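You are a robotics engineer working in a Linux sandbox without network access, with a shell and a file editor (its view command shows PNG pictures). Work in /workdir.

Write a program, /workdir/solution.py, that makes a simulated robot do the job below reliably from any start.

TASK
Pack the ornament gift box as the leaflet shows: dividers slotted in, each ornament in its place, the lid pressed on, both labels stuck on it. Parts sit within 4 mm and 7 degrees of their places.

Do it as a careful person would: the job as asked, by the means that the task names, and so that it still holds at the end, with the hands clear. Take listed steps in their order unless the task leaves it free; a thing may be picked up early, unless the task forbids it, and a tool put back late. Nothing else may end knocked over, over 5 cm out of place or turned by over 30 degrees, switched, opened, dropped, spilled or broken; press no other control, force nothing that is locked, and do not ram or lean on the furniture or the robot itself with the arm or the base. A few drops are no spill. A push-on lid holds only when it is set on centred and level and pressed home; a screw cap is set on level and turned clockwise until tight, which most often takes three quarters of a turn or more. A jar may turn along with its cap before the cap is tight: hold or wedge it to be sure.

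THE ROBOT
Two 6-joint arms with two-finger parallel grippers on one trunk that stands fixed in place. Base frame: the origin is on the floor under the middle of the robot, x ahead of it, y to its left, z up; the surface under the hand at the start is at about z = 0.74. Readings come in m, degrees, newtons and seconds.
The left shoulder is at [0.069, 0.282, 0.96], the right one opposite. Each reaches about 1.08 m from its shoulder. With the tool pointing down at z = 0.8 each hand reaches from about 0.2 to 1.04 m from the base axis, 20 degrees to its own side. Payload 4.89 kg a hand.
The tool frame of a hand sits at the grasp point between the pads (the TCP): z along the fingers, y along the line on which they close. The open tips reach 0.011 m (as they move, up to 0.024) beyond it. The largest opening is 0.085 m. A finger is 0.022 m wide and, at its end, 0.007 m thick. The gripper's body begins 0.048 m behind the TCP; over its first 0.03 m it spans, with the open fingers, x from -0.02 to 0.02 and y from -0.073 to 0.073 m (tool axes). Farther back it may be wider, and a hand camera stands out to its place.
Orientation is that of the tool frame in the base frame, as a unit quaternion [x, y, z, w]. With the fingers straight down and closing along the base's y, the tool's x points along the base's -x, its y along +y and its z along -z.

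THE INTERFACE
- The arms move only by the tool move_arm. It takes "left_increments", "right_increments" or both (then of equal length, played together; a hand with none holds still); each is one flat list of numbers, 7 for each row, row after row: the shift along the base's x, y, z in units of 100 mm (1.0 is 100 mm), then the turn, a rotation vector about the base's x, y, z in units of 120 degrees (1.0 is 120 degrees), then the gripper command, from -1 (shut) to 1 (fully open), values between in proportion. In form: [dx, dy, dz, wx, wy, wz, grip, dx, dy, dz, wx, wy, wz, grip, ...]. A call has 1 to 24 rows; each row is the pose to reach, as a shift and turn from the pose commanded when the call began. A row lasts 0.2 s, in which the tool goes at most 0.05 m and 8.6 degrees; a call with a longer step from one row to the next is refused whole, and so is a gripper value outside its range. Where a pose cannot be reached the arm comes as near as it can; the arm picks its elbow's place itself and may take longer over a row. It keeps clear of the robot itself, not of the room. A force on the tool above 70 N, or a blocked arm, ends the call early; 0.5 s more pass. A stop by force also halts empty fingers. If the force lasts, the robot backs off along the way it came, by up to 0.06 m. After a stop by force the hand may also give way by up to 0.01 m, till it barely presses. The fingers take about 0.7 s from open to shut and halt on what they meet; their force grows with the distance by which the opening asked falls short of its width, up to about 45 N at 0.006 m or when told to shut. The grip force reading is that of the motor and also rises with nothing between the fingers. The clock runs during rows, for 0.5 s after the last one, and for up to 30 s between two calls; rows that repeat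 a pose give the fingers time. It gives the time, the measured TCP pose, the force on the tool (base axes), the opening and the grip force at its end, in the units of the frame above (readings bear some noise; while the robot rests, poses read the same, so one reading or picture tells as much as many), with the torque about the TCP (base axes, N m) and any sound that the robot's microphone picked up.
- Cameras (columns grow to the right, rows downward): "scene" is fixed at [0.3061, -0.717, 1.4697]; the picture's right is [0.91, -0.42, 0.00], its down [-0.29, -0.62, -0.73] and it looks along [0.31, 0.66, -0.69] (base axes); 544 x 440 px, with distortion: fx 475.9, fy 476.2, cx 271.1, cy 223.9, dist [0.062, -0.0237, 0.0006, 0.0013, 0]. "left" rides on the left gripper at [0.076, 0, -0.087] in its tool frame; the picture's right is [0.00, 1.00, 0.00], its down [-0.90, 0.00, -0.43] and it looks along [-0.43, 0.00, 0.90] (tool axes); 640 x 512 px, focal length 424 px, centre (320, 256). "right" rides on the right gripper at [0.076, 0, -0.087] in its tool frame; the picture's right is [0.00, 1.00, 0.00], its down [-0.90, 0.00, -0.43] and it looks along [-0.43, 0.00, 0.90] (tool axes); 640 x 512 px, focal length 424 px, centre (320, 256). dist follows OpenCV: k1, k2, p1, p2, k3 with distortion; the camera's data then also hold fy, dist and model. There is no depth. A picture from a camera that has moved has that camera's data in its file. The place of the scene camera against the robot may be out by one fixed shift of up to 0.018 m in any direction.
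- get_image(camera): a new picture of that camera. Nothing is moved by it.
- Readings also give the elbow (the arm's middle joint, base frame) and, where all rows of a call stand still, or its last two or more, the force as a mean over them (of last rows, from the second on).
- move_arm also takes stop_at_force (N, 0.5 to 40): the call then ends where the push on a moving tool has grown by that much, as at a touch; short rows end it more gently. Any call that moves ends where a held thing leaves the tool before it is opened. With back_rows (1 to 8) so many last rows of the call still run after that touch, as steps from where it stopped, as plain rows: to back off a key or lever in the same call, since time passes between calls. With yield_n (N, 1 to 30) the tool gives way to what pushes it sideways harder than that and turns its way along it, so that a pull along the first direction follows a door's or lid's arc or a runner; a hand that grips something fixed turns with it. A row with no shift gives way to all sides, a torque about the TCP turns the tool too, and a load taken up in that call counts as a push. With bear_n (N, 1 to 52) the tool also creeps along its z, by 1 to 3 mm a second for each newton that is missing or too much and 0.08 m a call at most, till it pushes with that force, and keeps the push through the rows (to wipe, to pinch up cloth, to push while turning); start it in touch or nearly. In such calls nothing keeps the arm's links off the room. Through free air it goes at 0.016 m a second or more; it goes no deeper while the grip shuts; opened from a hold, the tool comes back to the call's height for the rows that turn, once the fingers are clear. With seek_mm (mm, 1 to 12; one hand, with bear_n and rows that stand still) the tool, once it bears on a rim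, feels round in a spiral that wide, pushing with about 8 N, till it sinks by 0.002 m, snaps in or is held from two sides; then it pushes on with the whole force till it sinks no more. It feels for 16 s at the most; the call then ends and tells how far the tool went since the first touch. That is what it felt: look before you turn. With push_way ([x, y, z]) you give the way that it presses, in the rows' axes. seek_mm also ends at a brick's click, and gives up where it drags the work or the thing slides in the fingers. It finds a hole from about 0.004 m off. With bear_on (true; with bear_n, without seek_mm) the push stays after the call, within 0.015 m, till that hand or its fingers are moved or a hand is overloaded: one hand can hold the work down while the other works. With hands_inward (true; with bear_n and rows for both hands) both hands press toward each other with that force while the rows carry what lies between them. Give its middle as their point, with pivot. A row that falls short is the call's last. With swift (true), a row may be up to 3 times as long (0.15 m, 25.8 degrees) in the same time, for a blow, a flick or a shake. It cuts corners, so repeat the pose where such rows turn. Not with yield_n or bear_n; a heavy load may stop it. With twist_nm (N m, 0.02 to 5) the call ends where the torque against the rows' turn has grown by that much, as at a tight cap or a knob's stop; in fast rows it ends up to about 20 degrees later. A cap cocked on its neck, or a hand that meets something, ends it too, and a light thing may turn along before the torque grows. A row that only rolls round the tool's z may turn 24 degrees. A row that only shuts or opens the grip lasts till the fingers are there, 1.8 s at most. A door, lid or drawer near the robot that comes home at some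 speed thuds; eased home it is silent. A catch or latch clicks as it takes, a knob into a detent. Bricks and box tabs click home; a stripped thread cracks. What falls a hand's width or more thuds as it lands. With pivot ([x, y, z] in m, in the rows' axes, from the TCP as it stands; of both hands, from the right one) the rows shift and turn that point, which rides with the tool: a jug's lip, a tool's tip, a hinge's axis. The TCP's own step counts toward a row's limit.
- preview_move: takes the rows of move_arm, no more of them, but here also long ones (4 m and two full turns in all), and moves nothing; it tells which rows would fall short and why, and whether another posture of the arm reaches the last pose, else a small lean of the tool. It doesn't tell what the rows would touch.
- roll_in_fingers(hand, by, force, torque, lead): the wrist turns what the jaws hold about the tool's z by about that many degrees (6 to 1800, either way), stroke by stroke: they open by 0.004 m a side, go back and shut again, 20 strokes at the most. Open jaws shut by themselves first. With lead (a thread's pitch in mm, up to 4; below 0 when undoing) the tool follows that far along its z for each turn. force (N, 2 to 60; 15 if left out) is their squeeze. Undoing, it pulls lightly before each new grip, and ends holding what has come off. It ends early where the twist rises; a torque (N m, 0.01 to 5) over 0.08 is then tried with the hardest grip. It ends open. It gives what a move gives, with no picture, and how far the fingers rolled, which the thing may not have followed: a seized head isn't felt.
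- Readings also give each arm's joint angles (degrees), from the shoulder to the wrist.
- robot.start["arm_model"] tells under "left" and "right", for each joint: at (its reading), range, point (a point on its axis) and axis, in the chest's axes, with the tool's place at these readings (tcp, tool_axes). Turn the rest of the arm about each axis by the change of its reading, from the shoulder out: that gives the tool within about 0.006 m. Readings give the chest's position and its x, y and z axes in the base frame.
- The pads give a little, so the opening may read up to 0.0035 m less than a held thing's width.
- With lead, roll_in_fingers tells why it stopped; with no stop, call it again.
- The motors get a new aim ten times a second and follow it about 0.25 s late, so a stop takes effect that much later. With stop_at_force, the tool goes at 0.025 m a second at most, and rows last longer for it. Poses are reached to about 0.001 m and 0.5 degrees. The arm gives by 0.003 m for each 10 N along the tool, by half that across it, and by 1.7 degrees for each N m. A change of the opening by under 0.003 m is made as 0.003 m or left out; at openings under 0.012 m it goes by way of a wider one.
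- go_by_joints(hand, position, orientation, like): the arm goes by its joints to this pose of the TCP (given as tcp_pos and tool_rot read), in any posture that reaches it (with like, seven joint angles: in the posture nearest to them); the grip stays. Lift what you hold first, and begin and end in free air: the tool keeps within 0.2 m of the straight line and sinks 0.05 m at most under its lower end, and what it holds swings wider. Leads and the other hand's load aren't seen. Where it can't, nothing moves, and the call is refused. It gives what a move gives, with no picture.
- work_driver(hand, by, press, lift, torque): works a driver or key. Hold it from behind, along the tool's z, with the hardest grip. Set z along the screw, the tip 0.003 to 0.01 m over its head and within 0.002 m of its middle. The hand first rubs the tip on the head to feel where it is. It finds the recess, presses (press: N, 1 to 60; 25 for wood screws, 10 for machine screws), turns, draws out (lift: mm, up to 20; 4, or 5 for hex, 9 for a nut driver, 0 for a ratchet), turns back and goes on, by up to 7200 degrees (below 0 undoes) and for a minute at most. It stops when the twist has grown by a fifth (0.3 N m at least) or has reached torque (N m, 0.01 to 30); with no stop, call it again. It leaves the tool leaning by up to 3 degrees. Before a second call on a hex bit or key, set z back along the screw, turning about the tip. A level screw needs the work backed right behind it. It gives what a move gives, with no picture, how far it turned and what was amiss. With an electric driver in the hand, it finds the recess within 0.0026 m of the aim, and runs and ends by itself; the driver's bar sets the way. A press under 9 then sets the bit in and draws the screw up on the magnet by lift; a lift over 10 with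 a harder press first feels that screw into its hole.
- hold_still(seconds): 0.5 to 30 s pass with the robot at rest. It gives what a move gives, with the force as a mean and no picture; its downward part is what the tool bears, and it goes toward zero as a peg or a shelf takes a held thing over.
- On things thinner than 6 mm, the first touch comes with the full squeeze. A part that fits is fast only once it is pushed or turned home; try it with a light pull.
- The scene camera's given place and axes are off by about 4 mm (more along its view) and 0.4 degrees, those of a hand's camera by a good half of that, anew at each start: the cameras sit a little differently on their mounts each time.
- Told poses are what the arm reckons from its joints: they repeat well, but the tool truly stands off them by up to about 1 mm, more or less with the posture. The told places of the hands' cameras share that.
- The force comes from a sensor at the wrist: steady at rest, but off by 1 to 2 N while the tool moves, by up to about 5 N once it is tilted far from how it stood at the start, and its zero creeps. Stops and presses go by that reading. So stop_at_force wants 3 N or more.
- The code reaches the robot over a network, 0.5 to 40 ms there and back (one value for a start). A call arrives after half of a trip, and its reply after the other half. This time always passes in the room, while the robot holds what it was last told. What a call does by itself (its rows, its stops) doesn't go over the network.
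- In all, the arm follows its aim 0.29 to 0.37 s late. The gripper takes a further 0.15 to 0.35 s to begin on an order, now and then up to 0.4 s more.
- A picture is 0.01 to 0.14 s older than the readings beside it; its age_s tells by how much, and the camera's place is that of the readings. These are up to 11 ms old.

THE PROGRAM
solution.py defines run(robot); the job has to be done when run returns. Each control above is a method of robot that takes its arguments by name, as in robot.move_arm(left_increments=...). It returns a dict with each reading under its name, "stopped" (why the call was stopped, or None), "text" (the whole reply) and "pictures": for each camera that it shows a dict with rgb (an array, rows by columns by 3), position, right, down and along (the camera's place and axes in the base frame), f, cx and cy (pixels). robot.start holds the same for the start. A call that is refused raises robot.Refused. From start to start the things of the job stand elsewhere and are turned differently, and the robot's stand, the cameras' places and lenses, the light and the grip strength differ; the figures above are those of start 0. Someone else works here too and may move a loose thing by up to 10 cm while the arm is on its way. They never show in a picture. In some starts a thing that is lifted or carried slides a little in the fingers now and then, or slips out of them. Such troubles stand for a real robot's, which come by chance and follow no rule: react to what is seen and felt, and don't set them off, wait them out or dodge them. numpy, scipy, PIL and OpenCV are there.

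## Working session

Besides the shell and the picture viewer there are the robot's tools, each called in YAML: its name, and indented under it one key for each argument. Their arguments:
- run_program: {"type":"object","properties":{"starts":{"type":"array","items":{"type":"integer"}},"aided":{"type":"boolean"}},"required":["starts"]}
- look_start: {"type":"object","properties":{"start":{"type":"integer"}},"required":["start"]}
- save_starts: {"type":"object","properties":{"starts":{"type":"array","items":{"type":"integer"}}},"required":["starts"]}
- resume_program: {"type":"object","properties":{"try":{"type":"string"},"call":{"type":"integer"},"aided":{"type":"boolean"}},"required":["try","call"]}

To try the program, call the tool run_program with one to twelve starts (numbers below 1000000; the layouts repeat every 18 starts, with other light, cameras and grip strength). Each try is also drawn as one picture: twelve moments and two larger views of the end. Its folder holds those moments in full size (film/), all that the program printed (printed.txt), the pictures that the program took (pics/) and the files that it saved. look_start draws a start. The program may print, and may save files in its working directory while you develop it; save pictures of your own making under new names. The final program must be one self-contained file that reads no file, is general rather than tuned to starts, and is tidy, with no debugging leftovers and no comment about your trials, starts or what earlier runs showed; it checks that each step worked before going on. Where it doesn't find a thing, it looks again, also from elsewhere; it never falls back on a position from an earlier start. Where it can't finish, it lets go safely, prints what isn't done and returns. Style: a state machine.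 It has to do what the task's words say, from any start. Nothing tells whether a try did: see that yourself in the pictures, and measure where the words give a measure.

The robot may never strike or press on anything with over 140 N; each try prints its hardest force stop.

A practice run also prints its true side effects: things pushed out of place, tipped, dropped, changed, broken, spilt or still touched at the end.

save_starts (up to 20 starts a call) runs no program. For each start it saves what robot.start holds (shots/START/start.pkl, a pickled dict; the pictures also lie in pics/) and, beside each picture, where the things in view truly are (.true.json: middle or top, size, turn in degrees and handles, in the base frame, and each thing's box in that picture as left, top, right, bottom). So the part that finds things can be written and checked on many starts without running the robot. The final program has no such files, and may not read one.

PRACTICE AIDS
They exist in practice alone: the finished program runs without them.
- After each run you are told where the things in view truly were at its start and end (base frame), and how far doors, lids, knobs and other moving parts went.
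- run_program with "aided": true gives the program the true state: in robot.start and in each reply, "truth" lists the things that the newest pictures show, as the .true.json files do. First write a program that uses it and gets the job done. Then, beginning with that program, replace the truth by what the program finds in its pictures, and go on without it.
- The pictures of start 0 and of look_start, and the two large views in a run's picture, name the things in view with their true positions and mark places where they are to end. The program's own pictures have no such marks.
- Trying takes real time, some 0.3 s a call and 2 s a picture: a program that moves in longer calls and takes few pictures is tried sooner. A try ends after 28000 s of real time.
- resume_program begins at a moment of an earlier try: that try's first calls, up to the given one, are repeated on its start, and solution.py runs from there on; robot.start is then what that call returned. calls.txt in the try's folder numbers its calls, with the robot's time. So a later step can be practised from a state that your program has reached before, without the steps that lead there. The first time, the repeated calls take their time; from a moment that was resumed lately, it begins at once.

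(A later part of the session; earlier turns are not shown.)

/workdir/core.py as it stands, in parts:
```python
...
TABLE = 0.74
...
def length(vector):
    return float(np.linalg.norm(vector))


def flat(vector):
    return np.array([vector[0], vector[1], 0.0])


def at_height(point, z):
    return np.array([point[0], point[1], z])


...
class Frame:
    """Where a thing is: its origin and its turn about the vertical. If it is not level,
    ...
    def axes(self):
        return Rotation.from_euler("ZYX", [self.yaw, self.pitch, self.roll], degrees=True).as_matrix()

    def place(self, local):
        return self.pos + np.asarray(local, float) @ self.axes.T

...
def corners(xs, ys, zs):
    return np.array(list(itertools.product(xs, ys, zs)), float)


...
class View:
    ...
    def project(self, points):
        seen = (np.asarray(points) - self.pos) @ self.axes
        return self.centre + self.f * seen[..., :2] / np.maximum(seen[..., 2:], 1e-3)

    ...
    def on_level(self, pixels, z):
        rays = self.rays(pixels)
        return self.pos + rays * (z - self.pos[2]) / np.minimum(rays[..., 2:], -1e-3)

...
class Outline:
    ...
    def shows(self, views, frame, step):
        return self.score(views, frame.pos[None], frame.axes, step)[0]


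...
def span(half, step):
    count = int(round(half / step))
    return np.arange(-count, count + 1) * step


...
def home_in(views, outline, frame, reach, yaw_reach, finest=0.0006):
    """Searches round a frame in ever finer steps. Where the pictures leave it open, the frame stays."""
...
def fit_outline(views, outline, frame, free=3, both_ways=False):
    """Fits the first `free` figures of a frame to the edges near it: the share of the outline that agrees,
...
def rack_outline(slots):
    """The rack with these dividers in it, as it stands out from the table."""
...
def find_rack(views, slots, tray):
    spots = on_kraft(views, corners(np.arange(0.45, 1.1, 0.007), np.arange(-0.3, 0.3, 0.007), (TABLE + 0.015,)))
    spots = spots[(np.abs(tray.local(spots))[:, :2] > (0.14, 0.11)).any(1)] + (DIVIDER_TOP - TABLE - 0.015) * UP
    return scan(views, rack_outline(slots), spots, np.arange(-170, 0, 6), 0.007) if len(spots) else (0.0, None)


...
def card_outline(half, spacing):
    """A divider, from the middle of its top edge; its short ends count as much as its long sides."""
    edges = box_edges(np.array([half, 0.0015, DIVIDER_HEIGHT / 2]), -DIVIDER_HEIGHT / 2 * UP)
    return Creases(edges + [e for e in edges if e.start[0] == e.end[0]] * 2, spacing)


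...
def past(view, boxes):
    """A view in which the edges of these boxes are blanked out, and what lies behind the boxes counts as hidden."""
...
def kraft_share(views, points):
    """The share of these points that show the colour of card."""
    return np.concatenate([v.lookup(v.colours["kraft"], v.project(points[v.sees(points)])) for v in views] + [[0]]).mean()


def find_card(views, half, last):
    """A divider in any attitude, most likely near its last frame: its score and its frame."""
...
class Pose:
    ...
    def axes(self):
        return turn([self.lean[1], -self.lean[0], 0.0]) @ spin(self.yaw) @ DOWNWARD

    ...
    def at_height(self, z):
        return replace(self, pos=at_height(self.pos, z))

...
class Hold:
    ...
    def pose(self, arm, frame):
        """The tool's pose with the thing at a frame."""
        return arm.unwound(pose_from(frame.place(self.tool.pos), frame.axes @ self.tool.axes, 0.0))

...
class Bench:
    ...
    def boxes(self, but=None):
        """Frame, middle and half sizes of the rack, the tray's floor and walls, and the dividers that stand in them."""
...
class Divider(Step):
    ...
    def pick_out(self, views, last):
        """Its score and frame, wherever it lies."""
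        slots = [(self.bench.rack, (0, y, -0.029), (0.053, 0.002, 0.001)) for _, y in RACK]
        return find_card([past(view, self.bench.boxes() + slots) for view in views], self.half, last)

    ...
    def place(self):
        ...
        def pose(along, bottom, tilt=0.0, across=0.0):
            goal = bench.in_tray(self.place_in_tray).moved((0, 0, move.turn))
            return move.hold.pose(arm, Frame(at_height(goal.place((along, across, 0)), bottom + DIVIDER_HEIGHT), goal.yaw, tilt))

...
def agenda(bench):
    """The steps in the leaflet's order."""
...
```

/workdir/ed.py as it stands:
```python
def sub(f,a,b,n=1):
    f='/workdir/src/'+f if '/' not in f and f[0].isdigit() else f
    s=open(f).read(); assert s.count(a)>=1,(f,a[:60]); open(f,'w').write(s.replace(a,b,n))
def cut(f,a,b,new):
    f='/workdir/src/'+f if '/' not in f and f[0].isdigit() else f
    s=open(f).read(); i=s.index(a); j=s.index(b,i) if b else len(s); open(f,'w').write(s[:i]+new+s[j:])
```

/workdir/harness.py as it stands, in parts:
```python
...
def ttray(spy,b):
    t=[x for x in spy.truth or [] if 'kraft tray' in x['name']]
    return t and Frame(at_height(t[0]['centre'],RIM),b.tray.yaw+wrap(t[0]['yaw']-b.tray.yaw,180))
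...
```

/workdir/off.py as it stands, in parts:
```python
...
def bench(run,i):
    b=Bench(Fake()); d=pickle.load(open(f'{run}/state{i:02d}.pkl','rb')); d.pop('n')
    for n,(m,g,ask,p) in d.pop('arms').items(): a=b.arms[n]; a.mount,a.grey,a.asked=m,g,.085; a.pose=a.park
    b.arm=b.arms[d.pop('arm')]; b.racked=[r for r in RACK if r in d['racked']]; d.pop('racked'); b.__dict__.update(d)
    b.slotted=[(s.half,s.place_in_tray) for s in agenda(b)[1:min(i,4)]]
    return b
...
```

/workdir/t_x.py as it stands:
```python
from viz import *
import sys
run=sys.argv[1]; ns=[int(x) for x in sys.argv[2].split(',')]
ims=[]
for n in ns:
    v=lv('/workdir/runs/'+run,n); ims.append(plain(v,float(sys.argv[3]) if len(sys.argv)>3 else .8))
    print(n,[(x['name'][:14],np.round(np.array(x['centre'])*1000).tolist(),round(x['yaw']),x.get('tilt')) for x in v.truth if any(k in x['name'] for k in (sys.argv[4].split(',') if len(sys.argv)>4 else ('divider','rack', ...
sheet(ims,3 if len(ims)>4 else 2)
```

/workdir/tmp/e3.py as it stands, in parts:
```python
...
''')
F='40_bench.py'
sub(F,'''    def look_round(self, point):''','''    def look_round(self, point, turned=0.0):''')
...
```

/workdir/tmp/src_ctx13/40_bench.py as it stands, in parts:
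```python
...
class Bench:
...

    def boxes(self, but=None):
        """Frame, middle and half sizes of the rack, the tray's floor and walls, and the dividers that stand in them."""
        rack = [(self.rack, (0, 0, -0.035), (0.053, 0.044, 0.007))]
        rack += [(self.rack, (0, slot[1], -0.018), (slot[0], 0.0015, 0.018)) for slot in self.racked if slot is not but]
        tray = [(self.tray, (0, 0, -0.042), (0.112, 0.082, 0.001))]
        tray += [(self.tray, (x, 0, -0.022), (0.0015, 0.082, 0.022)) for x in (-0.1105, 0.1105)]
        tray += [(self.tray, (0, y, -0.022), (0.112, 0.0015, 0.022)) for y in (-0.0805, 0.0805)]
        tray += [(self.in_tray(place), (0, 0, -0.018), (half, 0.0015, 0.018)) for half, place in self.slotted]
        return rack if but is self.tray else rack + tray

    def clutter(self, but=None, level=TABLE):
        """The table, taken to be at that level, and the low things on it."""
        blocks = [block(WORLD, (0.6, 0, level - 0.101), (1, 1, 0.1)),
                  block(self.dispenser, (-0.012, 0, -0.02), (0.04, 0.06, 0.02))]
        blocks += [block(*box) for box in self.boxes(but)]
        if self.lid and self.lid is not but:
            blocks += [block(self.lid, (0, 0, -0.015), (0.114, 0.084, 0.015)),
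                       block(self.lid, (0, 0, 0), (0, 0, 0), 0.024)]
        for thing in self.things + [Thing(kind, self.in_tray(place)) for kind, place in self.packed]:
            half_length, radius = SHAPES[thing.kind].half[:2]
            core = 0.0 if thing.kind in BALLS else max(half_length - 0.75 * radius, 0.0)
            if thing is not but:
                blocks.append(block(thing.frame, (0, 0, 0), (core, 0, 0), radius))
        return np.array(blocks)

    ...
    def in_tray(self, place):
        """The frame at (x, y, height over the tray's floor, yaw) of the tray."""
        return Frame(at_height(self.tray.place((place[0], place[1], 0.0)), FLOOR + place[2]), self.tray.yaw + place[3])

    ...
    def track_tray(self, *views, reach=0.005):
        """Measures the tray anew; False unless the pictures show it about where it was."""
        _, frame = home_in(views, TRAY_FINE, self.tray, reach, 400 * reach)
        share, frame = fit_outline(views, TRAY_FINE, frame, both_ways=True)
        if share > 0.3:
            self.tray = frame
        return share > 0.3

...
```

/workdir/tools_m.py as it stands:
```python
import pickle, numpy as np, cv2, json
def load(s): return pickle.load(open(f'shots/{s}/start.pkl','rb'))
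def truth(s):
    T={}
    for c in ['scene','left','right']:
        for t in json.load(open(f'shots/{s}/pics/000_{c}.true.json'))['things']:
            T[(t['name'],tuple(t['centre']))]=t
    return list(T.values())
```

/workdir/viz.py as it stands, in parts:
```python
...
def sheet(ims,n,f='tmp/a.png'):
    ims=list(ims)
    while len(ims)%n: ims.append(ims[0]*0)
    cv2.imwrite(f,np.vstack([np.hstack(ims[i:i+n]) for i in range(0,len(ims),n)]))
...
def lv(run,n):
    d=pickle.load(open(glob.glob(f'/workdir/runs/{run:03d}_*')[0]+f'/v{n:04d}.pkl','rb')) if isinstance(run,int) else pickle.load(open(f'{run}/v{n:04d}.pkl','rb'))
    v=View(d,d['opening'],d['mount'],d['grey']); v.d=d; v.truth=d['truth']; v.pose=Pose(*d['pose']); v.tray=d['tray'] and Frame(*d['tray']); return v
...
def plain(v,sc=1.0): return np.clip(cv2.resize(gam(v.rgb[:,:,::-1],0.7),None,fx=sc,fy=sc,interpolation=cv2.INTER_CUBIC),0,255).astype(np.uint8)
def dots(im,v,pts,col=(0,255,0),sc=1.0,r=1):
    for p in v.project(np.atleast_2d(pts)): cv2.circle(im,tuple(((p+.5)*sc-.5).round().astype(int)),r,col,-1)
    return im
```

```bash
cd /workdir && ls runs/086_start46/v0*.pkl | xargs -n1 basename | tr '\n' ' ' | cut -c1-900; echo; sed -n '/^7[0-9] /p;/^80 /p' runs/086_start46/moves.txt | cut -c1-170; python3 t_x.py 086_start46 71,82,84,88,201,250 0.62 divider,rack
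```

```text
v0004.pkl v0007.pkl v0009.pkl v0012.pkl v0014.pkl v0016.pkl v0019.pkl v0021.pkl v0024.pkl v0026.pkl v0029.pkl v0031.pkl v0034.pkl v0036.pkl v0038.pkl v0040.pkl v0042.pkl v0050.pkl v0052.pkl v0063.pkl v0071.pkl v0073.pkl v0083.pkl v0085.pkl v0087.pkl v0089.pkl v0091.pkl v0098.pkl v0101.pkl v0103.pkl v0106.pkl v0108.pkl v0110.pkl v0114.pkl v0116.pkl v0118.pkl v0120.pkl v0123.pkl v0125.pkl v0127.pkl v0129.pkl v0131.pkl v0137.pkl v0140.pkl v0142.pkl v0145.pkl v0147.pkl v0149.pkl v0152.pkl v0154.pkl v0156.pkl v0158.pkl v0161.pkl v0163.pkl v0165.pkl v0167.pkl v0169.pkl v0175.pkl v0178.pkl v0180.pkl v0183.pkl v0185.pkl v0187.pkl v0190.pkl v0192.pkl v0194.pkl v0196.pkl v0199.pkl v0201.pkl v0203.pkl v0205.pkl v0207.pkl v0214.pkl v0216.pkl v0218.pkl v0220.pkl v0222.pkl v0224.pkl v0232.pkl v0242.pkl v0250.pkl v0256.pkl v0259.pkl v0261.pkl v0264.pkl v0266.pkl v0268.pkl v0271.pkl v0274.pkl v0276.pkl 

70 r t153 [853.5  29.4 933.4] F [ 0.  -0.7 -0.3] T [90. 20. 30.] w 85.3 rows 13 stop None 
72 r t158 [836.8  13.  838.1] F [-0.5 -0.4  0.7] T [ 40. -50.  20.] w 85.3 rows 15 stop None 
74 r t160 [836.8  13.  838.2] F [-0.1 -0.4  0.4] T [60.  0. 20.] w 18.3 rows 2 stop None 
75 r t160 [837.7  14.  822.7] F [ 0.  -0.6  0.7] T [70. 10. 10.] w 18.3 rows 1 stop None 
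76 r t163 [837.9  13.8 788. ] F [ 0.1 -0.6  0.3] T [80. 30. 10.] w 18.3 rows 9 stop 6 
77 r t164 [838.   13.8 788.1] F [ 1.  -0.6  0.8] T [ 50.  80. -10.] w 2.8 rows 2 stop None 
78 r t165 [838.   13.8 788.1] F [ 0.7 -0.8  1. ] T [ 90.  40. -10.] w 2.8 rows 2 stop None 
79 r t167 [837.8  13.7 847.3] F [ 0.1 -0.6  0.4] T [90. 30.  0.] w 0.0 rows 6 stop None stopped in row 6 (right hand): the held thing left the tool;
80 r t169 [837.9  13.9 897.4] F [ 0.2 -0.4 -0.1] T [40. 30.  0.] w 0.0 rows 5 stop None 
71 [('long divider', [525.0, -5.0, 762.0], -56, 0), ('short divider', [846.0, 34.0, 764.0], -111, 0), ('short divider', [878.0, 22.0, 764.0], -111, 0)]Traceback (most recent call last):
  File "/workdir/t_x.py", line 6, in <module>
    v=lv('/workdir/runs/'+run,n); ims.append(plain(v,float(sys.argv[3]) if len(sys.argv)>3 else .8))
  File "/workdir/viz.py", line 18, in lv
    d=pickle.load(open(glob.glob(f'/workdir/runs/{run:03d}_*')[0]+f'/v{n:04d}.pkl','rb')) if isinstance(run,int) else pickle.load(open(f'{run}/v{n:04d}.pkl','rb'))
                                                                                                                                  ~~~~^^^^^^^^^^^^^^^^^^^^^^^^^^^^
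FileNotFoundError: [Errno 2] No such file or directory: '/workdir/runs/086_start46/v0082.pkl'
```

```bash
cd /workdir && python3 t_x.py 086_start46 83,87,91,250,276,281 0.66 divider,rack 2>&1 | cut -c1-250; ls runs/086_start46/v0[23]*.pkl | xargs -n1 basename | tr -d 'v.pkl' | tr '\n' ' '
```

```text
83 [('long divider', [525.0, -5.0, 762.0], -56, 0), ('short divider', [860.0, 27.0, 758.0], -110, 81), ('short divider', [880.0, 21.0, 764.0], -110, 8)]
87 [('long divider', [525.0, -5.0, 762.0], -56, 0), ('short divider', [860.0, 27.0, 758.0], -110, 81), ('short divider', [880.0, 21.0, 764.0], -110, 8)]
91 [('long divider', [525.0, -5.0, 762.0], -56, 0), ('short divider', [860.0, 27.0, 758.0], -110, 81), ('short divider', [880.0, 21.0, 764.0], -110, 8)]
250 [('long divider', [524.0, -6.0, 762.0], -55, 0), ('short divider', [897.0, -17.0, 755.0], -108, 90), ('short divider', [491.0, 41.0, 762.0], -145, 0)]
276 [('long divider', [524.0, -6.0, 762.0], -55, 0), ('short divider', [897.0, -17.0, 755.0], -108, 90), ('short divider', [491.0, 41.0, 762.0], -145, 0)]
281 [('long divider', [524.0, -6.0, 762.0], -55, 0), ('short divider', [897.0, -17.0, 755.0], -108, 90), ('short divider', [491.0, 41.0, 762.0], -145, 0)]
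0201 0203 0205 0207 0214 0216 0218 0220 0222 0224 0232 0242 0250 0256 0259 0261 0264 0266 0268 0271 0274 0276 0278 0281 0283 0289 0292 0294 0297 0299 0301 0304 0306 0308 0310 0313 0315 0317 0320 0322 0328 0331 0333 0336 0338 0340 0343 0345 0347 0349 0352 0354 0356 0358 0360 
```

View /workdir/tmp/a.png

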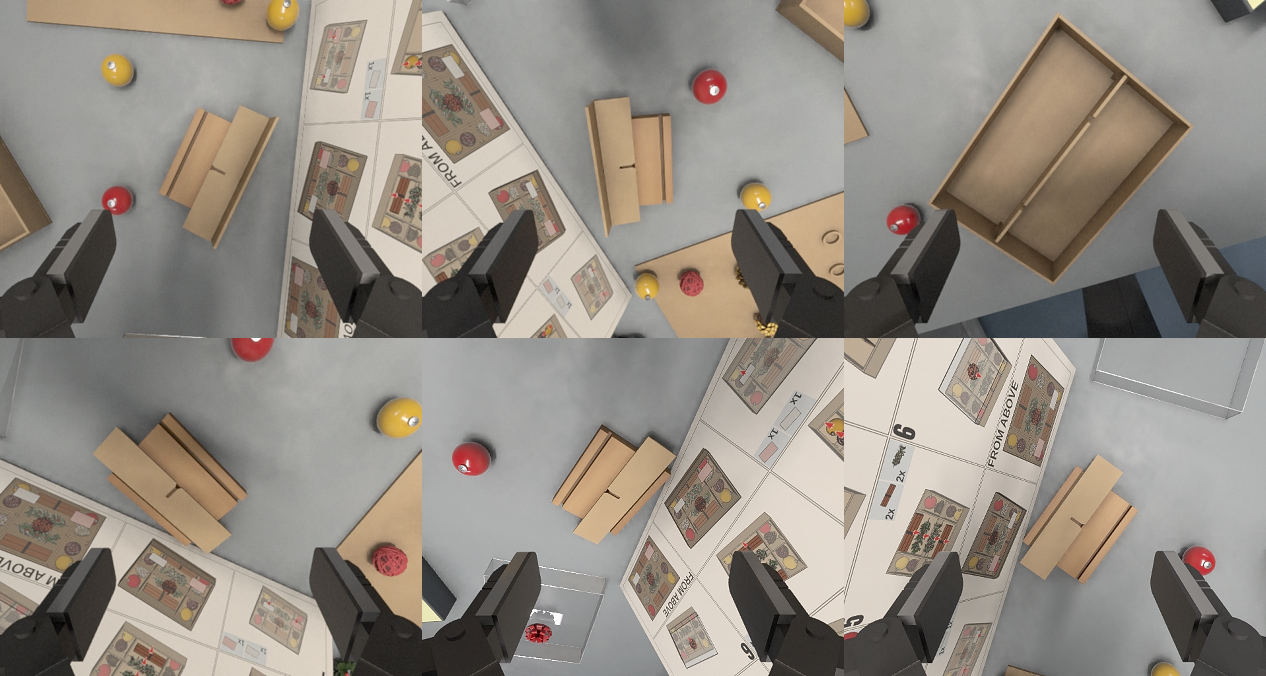

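```bash
cd /workdir && cat t_fall4.py; cat src/25_outline.py; sed -n 1,111p src/26_fixtures.py | grep -n -A22 "def rack_outline\|def find_rack"
```

```text
from off import *
import re,sys,os
from multiprocessing import Pool
def job(a):
    R,i,n=a
    try:
        b=bench(R,i); st=agenda(b)[i]; b.racked=[r for r in b.racked if r is not st.slot]
        ns=sorted(int(f[1:5]) for f in os.listdir(R) if f[0]=='v' and f.endswith('pkl') and n-9<int(f[1:5])<=n)[-4:]
        vs=[lv(R,k) for k in ns]; b.tray=ttray(vs[-1]) or vs[-1].tray; b.track_tray(*vs,reach=.02); rs=0
        if b.racked:
            rs,rack=home_in(vs,rack_outline(b.racked),b.rack,.012,6.); d=length(rack.pos-b.rack.pos); b.rack=rack if rs>.2 else b.rack
        tr=[x for v in vs for x in v.truth if x['name'].endswith(' divider') and (x['name'][0]=='l')==(i==1)]
        near=min(tr,key=lambda x:length(flat(np.array(x['centre'])-np.mean([v.on_level(v.centre,TABLE) for v in vs],0))))
        last=Frame(at_height(near['centre'],.9),0.)
        t0=time.process_time(); s,f=st.pick_out(vs,last); c=f.place((0,0,-.018)); t0=time.process_time()-t0
        e=min([length(c-x['centre']) for x in tr]+[9])
        vs2=[past(v,[(f,(0,0,-.018),(st.half,.0015,.018))]) for v in vs]
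        s2,f2=st.pick_out(vs2,last)
        return '%s #%d @%d s%.2f e%.0f | other %.2f d%.0f | rack %.2f cpu %.0f'%(R[5:],i,n,s,e*1000,s2,length(f2.place((0,0,-.018))-c)*1000,rs,t0)
    except Exception as e: return '%s %r'%(a,e)
import time
jobs=[]
for R in sorted(sum([glob.glob('runs/'+a+'*') for a in sys.argv[1:]],[])):
    seen=set()
    for l in open(R+'/log.txt'):
        if l[0]=='#': i=int(l[1:3])
        m=re.match(r'\s+find>\w+ @(\d+).*LOOSE',l)
        if m and (i not in seen or R[5:7]=='08'): seen.add(i); jobs.append((R,i,int(m[1])))
with Pool(2) as p:
    for r in p.imap(job,jobs): print(r,flush=True)

# ------------------------------------------------------------------ fitting outlines

WARMER = np.array([1.0, 0.0, -1.0])
LIGHTER = np.array([0.33, 0.34, 0.33])
REDDER = np.array([1.0, 0.0, 0.0])
BLUISH = np.array([-1.0, 0.0, 2.0])


@dataclass
class Edge:
    """A straight edge. Seen from above, its left side exceeds its right side in `cue`.
    With `facing`, it shows only to a camera that stands on that side of it."""
    start: tuple
    end: tuple
    cue: np.ndarray
    facing: tuple = (0.0, 0.0, 0.0)


class Outline:
    """The edges of a thing, as points along them in the thing's own frame."""

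    def __init__(self, edges, spacing=0.005):
        rows = []
        for edge in edges:
            start, run = np.array(edge.start, float), np.subtract(edge.end, edge.start)
            count = max(2, int(length(run) / spacing))
            rows += [np.r_[start + run * (k + 0.5) / count, run / length(run), edge.cue, edge.facing]
                     for k in range(count)]
        self.points, self.tangents, self.cues, self.facing = np.hsplit(np.array(rows), 4)

    def in_view(self, view, spots, axes):
        """For the thing at each spot: pixels, leftward normals and what can be seen."""
        points = np.asarray(spots)[..., None, :] + self.points @ axes.T
        pixels = view.project(points)
        along = view.project(points + MM * self.tangents @ axes.T) - pixels
        along /= np.linalg.norm(along, axis=-1, keepdims=True) + 1e-9
        shown = ((view.pos - points) * (self.facing @ axes.T)).sum(-1) >= 0
        return pixels, along[..., ::-1] * [1, -1], shown, shown & view.sees(points)

    def contrast(self, colours_at, width, scale):
        """How plainly the edges show, given the colours at a distance in pixels across them."""
        left, right = colours_at(width), colours_at(-width)
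        return ((left - right) * self.cues).sum(-1) / (20 + (left + right).mean(-1) / 2)

    def score(self, views, spots, axes, step):
        """How well it shows at each spot, to within a step."""
        total, weight = 0.0, 0.0
        for view in views:
            pixels, normals, shown, seen = self.in_view(view, spots, axes)
            scale = view.f / length(spots.mean(0) - view.pos)
            contrast = self.contrast(lambda k: view.sample(view.smooth, pixels + k * normals),
                                     max(1.5, step * scale), scale)
            total = total + (contrast / (np.abs(contrast) + 0.15) * seen).sum(1)
            weight = weight + 0.3 * shown.sum(1) + 0.7 * seen.sum(1)
        return total / np.maximum(weight, 1)

    def shows(self, views, frame, step):
        return self.score(views, frame.pos[None], frame.axes, step)[0]


class Lines(Outline):
    """An outline of thin white lines, as on clear plastic. Card has too little blue to pass for them."""

    def contrast(self, colours_at, width, scale):
        middle, left, right = (colours_at(k * max(2.0, 0.0016 * scale)) @ BLUISH for k in (0, 1, -1))
        return 3 * (middle - np.maximum(left, right)) / (20 + np.abs(middle))


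class Creases(Outline):
    """An outline whose edges may be lighter on either side, as card is against card."""

    @staticmethod
    def contrast(colours_at, width, scale):
        left, right = colours_at(width), colours_at(-width)
        return 3 * np.maximum(np.abs(left - right).max(-1) / (20 + (left + right).mean(-1) / 2) - 0.025, 0)


def sides(half_x, half_y, z, middle=(0.0, 0.0)):
    """Start, end and outward direction of a level rectangle's sides, anticlockwise."""
    ring = np.array([(-1, -1), (1, -1), (1, 1), (-1, 1), (-1, -1)]) * [half_x, half_y] + middle
    outward = np.array([(0, -1, 0), (1, 0, 0), (0, 1, 0), (-1, 0, 0)], float)
    return [((*a, z), (*b, z), out) for a, b, out in zip(ring, ring[1:], outward)]


def span(half, step):
    count = int(round(half / step))
    return np.arange(-count, count + 1) * step


def search_outline(views, outline, spots, yaws, step, handicap=0.0):
    """The score and frame, out of these spots and yaws, at which the outline shows best."""
    best = (-np.inf, None)
    for yaw in yaws:
        score = outline.score(views, spots, spin(yaw), step) - handicap
        if score.max() > best[0]:
            best = (float(score.max()), Frame(spots[score.argmax()], float(yaw)))
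    return best


def home_in(views, outline, frame, reach, yaw_reach, finest=0.0006):
    """Searches round a frame in ever finer steps. Where the pictures leave it open, the frame stays."""
    radius = np.linalg.norm(outline.points[:, :2], axis=1).max()
    start, pull = frame.pos, 0.04 / reach
    while True:
        step = max(reach / 6, finest)
        yaw_step = np.degrees(step / radius)
        spots = frame.pos + corners(span(reach, step), span(reach, step), (0.0,))
        score, frame = search_outline(views, outline, spots, frame.yaw + span(yaw_reach, yaw_step), step,
                                      pull * np.linalg.norm(spots - start, axis=1))
        if step <= finest:
            return score, frame
        reach, yaw_reach = 2 * step, min(2 * yaw_step, yaw_reach)


def measure_edges(view, outline, frame, window=2.5):
    """The nearest edge at each point of an outline: indices, pixels and normals."""
    pixels, normals, _, seen = outline.in_view(view, frame.pos, frame.axes)
    steps = span(window, 0.25)
    grid = (pixels[:, None] + steps[:, None, None, None] * normals[:, None]
            + span(3, 1)[:, None] * (normals[:, None, ::-1] * [1, -1]))
    contrast = outline.contrast(lambda k: view.sample(view.smooth, grid + k * normals[:, None]).mean(2),
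                                0.75, view.scale(frame.pos))
    peak = contrast.argmax(0)
    inner = np.clip(peak, 1, len(steps) - 2)
    before, top, after = (contrast[inner + k, np.arange(len(peak))] for k in (-1, 0, 1))
    offset = steps[inner] + 0.125 * (after - before) / (2 * top - before - after + 1e-6)
    good = seen & (peak == inner) & (top > 0.04)
    return np.flatnonzero(good), (pixels + offset[:, None] * normals)[good], normals[good]


def misfit(view, outline, frame, measured):
    index, pixels, normals = measured
    return ((view.project(frame.place(outline.points[index])) - pixels) * normals).sum(1)


def fit_outline(views, outline, frame, free=3, both_ways=False):
    """Fits the first `free` figures of a frame to the edges near it: the share of the outline that agrees,
    and the frame. With `both_ways` it is the share of the lengthwise edges or of the others, whichever is less."""
    stiffness = np.array([0.05, 0.05, 0.05, 0.3, 0.05, 0.05])[:free]
    for _ in range(2):
        found = [measure_edges(view, outline, frame) for view in views]

        def errors(change):
            parts = [misfit(v, outline, frame.moved(change), m) for v, m in zip(views, found)]
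            return np.concatenate(parts + [stiffness * change])

        result = least_squares(errors, np.zeros(free), loss="soft_l1", f_scale=0.3)
        frame = frame.moved(result.x)
    shown, seen = np.sum([outline.in_view(view, frame.pos, frame.axes)[2:] for view in views], 0)
    agreeing = np.concatenate([index for index, _, _ in found])[np.abs(result.fun[:-free]) < 0.8]
    lengthwise = np.abs(outline.tangents[:, 0]) > 0.5
    groups = (lengthwise, ~lengthwise) if both_ways else (lengthwise | ~lengthwise,)
    return min(group[agreeing].sum() / max(seen[group].sum(), shown[group].sum() / 2 / len(groups), 1)
               for group in groups), frame


def fit_at_any_depth(view, outline, frame):
    """The frame in which a camera that is not yet calibrated sees an outline."""
    ray = (frame.pos - view.pos) / length(frame.pos - view.pos)
    tries = [home_in([view], outline, Frame(frame.pos + depth * ray, frame.yaw), 0.012, 3.0, 0.001)
             for depth in span(0.015, 0.003)]
    return fit_outline([view], outline, max(tries, key=lambda t: t[0])[1], free=4)


def calibrate(views, outline, frames):
    """A camera's error on its mount, from views of one thing and its rough frame in each."""
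    frame, mount = Frame(at_height(frames[0].pos, RIM), frames[0].yaw), np.zeros(6)
    for _ in range(3):
        found = [measure_edges(v, outline, f) for v, f in zip(views, frames)]

        def errors(x):
            for view in views:
                view.remount(x[:6])
            parts = [misfit(v, outline, frame.moved(x[6:]), m) for v, m in zip(views, found)]
            return np.concatenate(parts + [np.repeat(x[:6] / [6, 6, 15, 0.6, 0.6, 0.6], 16)])

        result = least_squares(errors, np.r_[mount, 0, 0, 0], loss="soft_l1", f_scale=0.3)
        mount, frame = result.x[:6], frame.moved(result.x[6:])
        errors(np.r_[mount, 0, 0, 0])
        frames = [frame] * len(views)
    return mount, frame, float(np.median(np.abs(result.fun[:-96])))
25:def rack_outline(slots):
26-    """The rack with these dividers in it, as it stands out from the table."""
27-    edges = [Edge(a, b, WARMER) for a, b, _ in sides(0.053, 0.044, -0.032)]
28-    for half, y in slots:
29-        edges += divider_edges(half, y)[4:]
30-        for first, last in ((-half, -0.06), (0.06, half)):
31-            edges += [Edge((first, y - 0.0015, 0), (last, y - 0.0015, 0), WARMER, (0, 1, 0)),
32-                      Edge((last, y + 0.0015, 0), (first, y + 0.0015, 0), WARMER, (0, -1, 0))]
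33-    return Outline(edges, 0.011)
34-
35-
36-TRAY_SHAPE = ([Edge(a, b, WARMER, -out) for a, b, out in sides(0.112, 0.082, 0.0)]
37-              + [Edge(a, b, WARMER, out) for a, b, out in sides(0.112, 0.082, TABLE - RIM)])
38-TRAY_ROUGH = Outline(TRAY_SHAPE, 0.016)
39-TRAY_FINE = Outline(TRAY_SHAPE[:4]
40-                    + [Edge(a, b, LIGHTER, out) for a, b, out in sides(0.112, 0.082, 0.0)]
41-                    + [Edge(a, b, -LIGHTER, -out) for a, b, out in sides(0.109, 0.079, 0.0)])
42-LID = Lines([Edge(a, b, LIGHTER) for a, b, _ in sides(0.1133, 0.0833, 0.0)])
43-DISPENSER_EDGES = [Edge(a, b, np.array([0.0, 1.0, -1.0])) for a, b, _ in sides(0.0255, 0.0595, 0.0)]
44-DISPENSER = Outline(DISPENSER_EDGES, 0.004)
45-LABEL_ENDS = [[Edge(a, b, REDDER) for a, b, out in sides(0.0112, width / 2, 0.0, (-0.0384, y)) if out[0] < 1]
46-              for y, width in zip(LABEL_ROWS, LABEL_WIDTHS)]
47-LEAFLET = Outline([Edge((0, 0.21, 0), (0, -0.21, 0), LIGHTER),
--
70:def find_rack(views, slots, tray):
71-    spots = on_kraft(views, corners(np.arange(0.45, 1.1, 0.007), np.arange(-0.3, 0.3, 0.007), (TABLE + 0.015,)))
72-    spots = spots[(np.abs(tray.local(spots))[:, :2] > (0.14, 0.11)).any(1)] + (DIVIDER_TOP - TABLE - 0.015) * UP
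73-    return scan(views, rack_outline(slots), spots, np.arange(-170, 0, 6), 0.007) if len(spots) else (0.0, None)
74-
75-
76-def find_leaflet(views):
77-    spots = corners(np.arange(0.65, 1.15, 0.008), np.arange(-0.25, 0.25, 0.008), (TABLE,))
78-    return scan(views, LEAFLET, spots, span(6, 3), 0.008)
79-
80-
81-def find_left_wall(views):
82-    """The y of the wall at the table's left end, from the table's free right end."""
83-    spots = corners((0.0,), np.arange(-0.75, -0.45, 0.003), (TABLE,))
84-    return search_outline(views, TABLE_END, spots, [0.0], 0.003)[1].pos[1] + 1.255
85-
86-
87-def find_dispenser(views):
88-    """The dispenser's score and frame; the labels stand out over its -x side."""
89-    patches = []
90-    for view in views:
91-        mask = cv2.morphologyEx((view.colours["lime"] & view.clear).astype(np.uint8), cv2.MORPH_OPEN, disc(5))
92-        _, labels, stats, _ = cv2.connectedComponentsWithStats(mask)
```

```bash
cd /workdir && cat off.py | head -30; cat > t_fall5.py <<'EOF'
from off import *
import sys
R='runs/086_start46'
def go(i,ns,c,yaw,rolls,survey=None):
    b=bench(R,i); st=agenda(b)[i]; b.racked=[r for r in b.racked if r is not st.slot]
    if survey:
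        sv=[lv(R,k) for k in survey]; s,f=find_rack(sv,b.racked,b.tray); print('find_rack',s,f.pos,f.yaw,'was',b.rack.pos,b.rack.yaw)
        if s>.13: b.rack=f
    vs=[lv(R,k) for k in ns]
    if b.racked:
        rs,rack=home_in(vs,rack_outline(b.racked),b.rack,.012,6.); print('rack',rs,rack.pos,rack.yaw,b.rack.pos); b.rack=rack if rs>.2 else b.rack
    slots = [(b.rack, (0, y, -0.029), (0.053, 0.002, 0.001)) for _, y in RACK]
    pv=[past(v,b.boxes()+slots) for v in vs]; fine=card_outline(st.half,.004); face=corners(span(st.half - 0.006, 0.01), (0,), (-0.006, -0.018, -0.03))
    ims=[]
    for name,V in (('past',pv),('plain',vs)):
      for r in rolls:
        f=Frame(np.array(c),yaw,0,r); f=replace(f,pos=f.pos-(f.place((0,0,-.018))-f.pos))
        for _ in range(3): sh,f=fit_outline(V,fine,f,6)
        print(name,r,'share %.2f shows %.2f kraft %.2f'%(sh,fine.shows(V,f,0.),kraft_share(V,f.place(face))),f.place((0,0,-.018)),f.yaw,f.roll)
      s,g=find_card(V,st.half,Frame(at_height(c,.9),0.)); print(name,'found %.2f'%s,g.place((0,0,-.018)),g.yaw,g.roll)
    for v in pv:
        im=plain(v); im[~v.clear]//=2; dots(im,v,f.place(fine.points)); p=v.project(np.array(c)).astype(int); im=np.pad(im,((200,200),(200,200),(0,0)))[p[1]+50:p[1]+350,p[0]+50:p[0]+350]; ims.append(im)
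    return ims
ims=go(2,[83,85,87,89],(.860,.027,.758),-110,(81,-81,99,-99))
ims+=go(3,[274,276,278,281],(.897,-.017,.755),-108,(90,-90),[256,259,261,264,266,268])
sheet(ims,4)
EOF
python3 t_fall5.py
```

```text
from viz import *
import tools_m
KIND={'red bauble':'red','gold bauble':'gold','red yarn ball':'yarn','gilded pine cone':'cone','berry sprig':'sprig','cinnamon bundle':'cinnamon'}
class Fake:
    Refused=KeyError
    def preview_move(s,**k): return {"text":"every row is in reach"}
    def __init__(s,st=0): s.start=tools_m.load(st)
def bench(run,i):
    b=Bench(Fake()); d=pickle.load(open(f'{run}/state{i:02d}.pkl','rb')); d.pop('n')
    for n,(m,g,ask,p) in d.pop('arms').items(): a=b.arms[n]; a.mount,a.grey,a.asked=m,g,.085; a.pose=a.park
    b.arm=b.arms[d.pop('arm')]; b.racked=[r for r in RACK if r in d['racked']]; d.pop('racked'); b.__dict__.update(d)
    b.slotted=[(s.half,s.place_in_tray) for s in agenda(b)[1:min(i,4)]]
    return b
def worst(blocks,sph):
    if sph is None: return None
    local = (sph[:, :3] - blocks[:, None, :3]) @ blocks[:, 3:12].reshape(-1, 3, 3)
    beyond = np.abs(local) - blocks[:, None, 12:15]
    d = np.linalg.norm(np.maximum(beyond, 0), axis=-1) + np.minimum(beyond.max(-1), 0)- blocks[:, 15:] - sph[:, 3]
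    i,j=np.unravel_index(d.argmin(),d.shape); return round(d.min()*1000,1),'blk',blocks[i][[0,1,2,12,13,14,15]],'sph',j,sph[j]
rack 0.24828821770651746 [0.845 0.035 0.782] -113.55287782744463 [0.845 0.034 0.782]
past 81 share 0.67 shows 0.56 kraft 0.99 [0.859 0.027 0.758] -110.2789319882578 98.88630063610269
past -81 share 0.68 shows 0.56 kraft 0.99 [0.859 0.027 0.758] -110.28237164897051 -81.0840356378899
past 99 share 0.68 shows 0.56 kraft 0.99 [0.859 0.027 0.758] -110.28160233762743 98.90246400814613
past -99 share 0.67 shows 0.56 kraft 0.99 [0.859 0.027 0.758] -110.27931669038107 -81.082541447043
past found 0.25 [ 0.966 -0.006  0.757] 84.83454451918348 85.18194564647052
plain 81 share 0.95 shows 0.87 kraft 0.99 [0.86  0.027 0.758] -110.21572777453551 99.39789721838139
plain -81 share 0.95 shows 0.87 kraft 0.99 [0.86  0.027 0.758] -110.21610459850238 -80.61426381419606
plain 99 share 0.95 shows 0.87 kraft 0.99 [0.86  0.027 0.758] -110.21617668628443 99.38274767527265
plain -99 share 0.95 shows 0.87 kraft 0.99 [0.86  0.027 0.758] -110.21591160387288 -80.62143160214775
plain found 0.87 [0.86  0.027 0.758] 69.78352974243062 80.62255045681876
find_rack 0.34582289385026604 [ 0.883 -0.012  0.782] -108.46937510428762 was [0.842 0.034 0.782] -110.29573013588077
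past 90 share 0.85 shows 0.71 kraft 0.98 [ 0.895 -0.017  0.755] -108.15677303105876 90.1304111475475
past -90 share 0.85 shows 0.71 kraft 0.98 [ 0.895 -0.017  0.755] -108.15662612531838 -89.83016982559441
past found 0.22 [ 0.965 -0.088  0.752] 91.1232877566378 -86.29877789598011
plain 90 share 0.85 shows 0.88 kraft 0.99 [ 0.895 -0.017  0.755] -108.16888647288347 90.14026748105871
plain -90 share 0.85 shows 0.88 kraft 0.99 [ 0.895 -0.017  0.755] -108.16894979379775 -89.8559225265355
plain found 0.87 [ 0.895 -0.017  0.755] -108.18627615044593 -89.79350333665596
```

View /workdir/tmp/a.png

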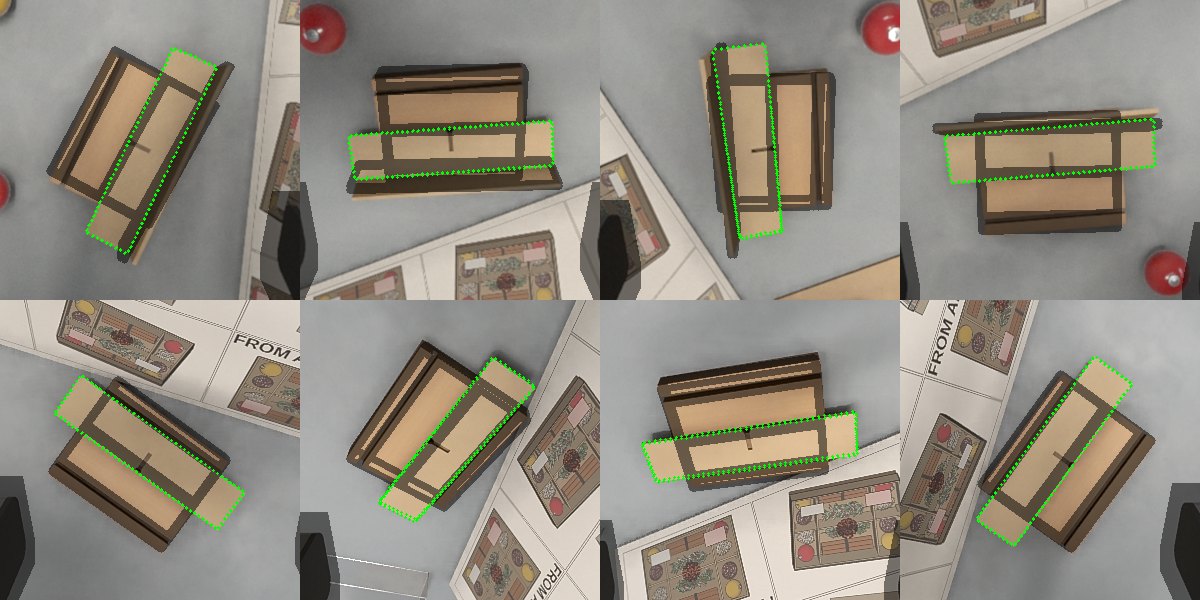

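```bash
cd /workdir && python3 - <<'EOF'
from ed import *
cut('40_bench.py','    def boxes(self, but=None):','    def clutter(','''    def standing(self, but=None):
        """Frame, middle and half sizes of the dividers in the rack and of those in the tray."""
        racked = [(self.rack, (0, slot[1], -0.018), (slot[0], 0.0015, 0.018)) for slot in self.racked if slot is not but]
        slotted = [(self.in_tray(place), (0, 0, -0.018), (half, 0.0015, 0.018)) for half, place in self.slotted]
        return racked + slotted * (but is not self.tray)

    def boxes(self, but=None):
        """The same of these dividers, the rack, and the tray's floor and walls."""
        tray = [(self.tray, (0, 0, -0.042), (0.112, 0.082, 0.001))]
        tray += [(self.tray, (x, 0, -0.022), (0.0015, 0.082, 0.022)) for x in (-0.1105, 0.1105)]
        tray += [(self.tray, (0, y, -0.022), (0.112, 0.0015, 0.022)) for y in (-0.0805, 0.0805)]
        return self.standing(but) + [(self.rack, (0, 0, -0.035), (0.053, 0.044, 0.007))] + tray * (but is not self.tray)

''')
EOF
sh build.sh; cat > t_fall6.py <<'EOF'
from off import *
import re,sys,os,time
from multiprocessing import Pool
def job(a):
    R,i,n=a
    try:
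        b=bench(R,i); st=agenda(b)[i]; b.racked=[r for r in b.racked if r is not st.slot]
        ns=sorted(int(f[1:5]) for f in os.listdir(R) if f[0]=='v' and f.endswith('pkl') and n-11<int(f[1:5])<=n)[-5:]
        ns=ns[:-1] if ns[-1]-ns[0]<=10 and len(ns)==5 and length(lv(R,ns[-1]).pose.lean)>5 and abs(lv(R,ns[-1]).axes[2,2])>.95 else ns[-4:]
        vs=[lv(R,k) for k in ns]; b.tray=ttray(vs[-1]) or vs[-1].tray; b.track_tray(*vs,reach=.02); rs=0
        if b.racked:
            rs,rack=home_in(vs,rack_outline(b.racked),b.rack,.012,6.); b.rack=rack if rs>.2 else b.rack
        tr=[x for v in vs for x in v.truth if x['name'].endswith(' divider') and (x['name'][0]=='l')==(i==1)]
        near=min(tr,key=lambda x:length(flat(np.array(x['centre'])-np.mean([v.on_level(v.centre,TABLE) for v in vs],0))))
        last=Frame(at_height(near['centre'],.9),0.)
        def E(f): return min([length(f.place((0,0,-.018))-x['centre']) for x in tr]+[9])*1000
        s,f=st.pick_out(vs,last)
        s1,f1=find_card([past(v,b.standing()) for v in vs],st.half,last)
        g=f if E(f)<E(f1) else f1
        s2,f2=find_card([past(v,b.standing()+[(g,(0,0,-.018),(st.half,.0015,.018))]) for v in vs],st.half,last)
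        return '%s #%d @%d s%.2f e%.0f | plain %.2f e%.0f | other %.2f e%.0f | rack %.2f'%(R[5:],i,n,s,E(f),s1,E(f1),s2,E(f2),rs)
    except Exception as e: return '%s %r'%(a,e)
jobs=[]
for R in sorted(sum([glob.glob('runs/'+a+'*') for a in sys.argv[1:]],[])):
    seen=set()
    for l in open(R+'/log.txt'):
        if l[0]=='#': i=int(l[1:3])
        m=re.match(r'\s+find>\w+ @(\d+).*LOOSE',l)
        if m and (i not in seen): seen.add(i); jobs.append((R,i,int(m[1])))
with Pool(2) as p:
    for r in p.imap(job,jobs): print(r,flush=True)
EOF
timeout 570 python3 t_fall6.py 084 085 086
```

```text
084_start11 #1 @59 s0.75 e1 | plain 0.79 e84 | other 0.79 e84 | rack 0.29
084_start11 #2 @111 s0.72 e2 | plain 0.81 e57 | other 0.81 e57 | rack 0.30
084_start11 #3 @158 s0.69 e2 | plain 0.83 e2 | other 0.68 e38 | rack 0.00
084_start14 #1 @60 s0.75 e1 | plain 0.83 e1 | other 0.64 e158 | rack 0.32
084_start14 #2 @110 s0.83 e2 | plain 0.83 e2 | other 0.46 e55 | rack 0.39
084_start14 #3 @173 s0.78 e1 | plain 0.85 e1 | other 0.48 e82 | rack 0.00
084_start15 #1 @59 s0.86 e1 | plain 0.88 e1 | other 0.62 e159 | rack 0.35
084_start15 #2 @123 s0.73 e1 | plain 0.81 e94 | other 0.81 e94 | rack 0.32
084_start15 #3 @170 s0.77 e1 | plain 0.83 e1 | other 0.44 e102 | rack 0.00
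084_start16 #1 @59 s0.88 e2 | plain 0.88 e2 | other 0.44 e154 | rack 0.38
084_start16 #2 @122 s0.77 e1 | plain 0.83 e1 | other 0.72 e131 | rack 0.31
084_start16 #3 @170 s0.78 e1 | plain 0.84 e1 | other 0.45 e90 | rack 0.00
084_start5 #1 @59 s0.87 e1 | plain 0.88 e1 | other 0.63 e133 | rack 0.41
084_start5 #2 @110 s0.81 e1 | plain 0.80 e1 | other 0.69 e64 | rack 0.36
084_start5 #3 @172 s0.25 e110 | plain 0.49 e32 | other 0.81 e1 | rack 0.00
084_start6 #1 @59 s0.81 e2 | plain 0.84 e2 | other 0.68 e91 | rack 0.39
084_start6 #2 @125 s0.85 e1 | plain 0.86 e1 | other 0.67 e50 | rack 0.37
084_start6 #3 @173 s0.82 e1 | plain 0.88 e1 | other 0.80 e70 | rack 0.00
084_start8 #1 @59 s0.86 e1 | plain 0.89 e1 | other 0.79 e90 | rack 0.36
084_start8 #2 @127 s0.78 e1 | plain 0.84 e1 | other 0.78 e66 | rack 0.37
084_start8 #3 @175 s0.78 e1 | plain 0.82 e1 | other 0.72 e52 | rack 0.00
084_start9 #1 @59 s0.75 e1 | plain 0.78 e91 | other 0.78 e91 | rack 0.35
084_start9 #2 @111 s0.87 e1 | plain 0.87 e1 | other 0.81 e57 | rack 0.38
084_start9 #3 @159 s0.79 e1 | plain 0.84 e1 | other 0.64 e110 | rack 0.00
085_start51 #3 @116 s0.79 e1 | plain 0.82 e1 | other 0.73 e109 | rack 0.00
086_start42 #1 @58 s0.71 e2 | plain 0.81 e2 | other 0.42 e113 | rack 0.27
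086_start46 #2 @91 s0.25 e90 | plain 0.43 e43 | other 0.61 e7 | rack 0.25
086_start46 #3 @271 s0.64 e2 | plain 0.64 e2 | other 0.50 e110 | rack 0.00
```

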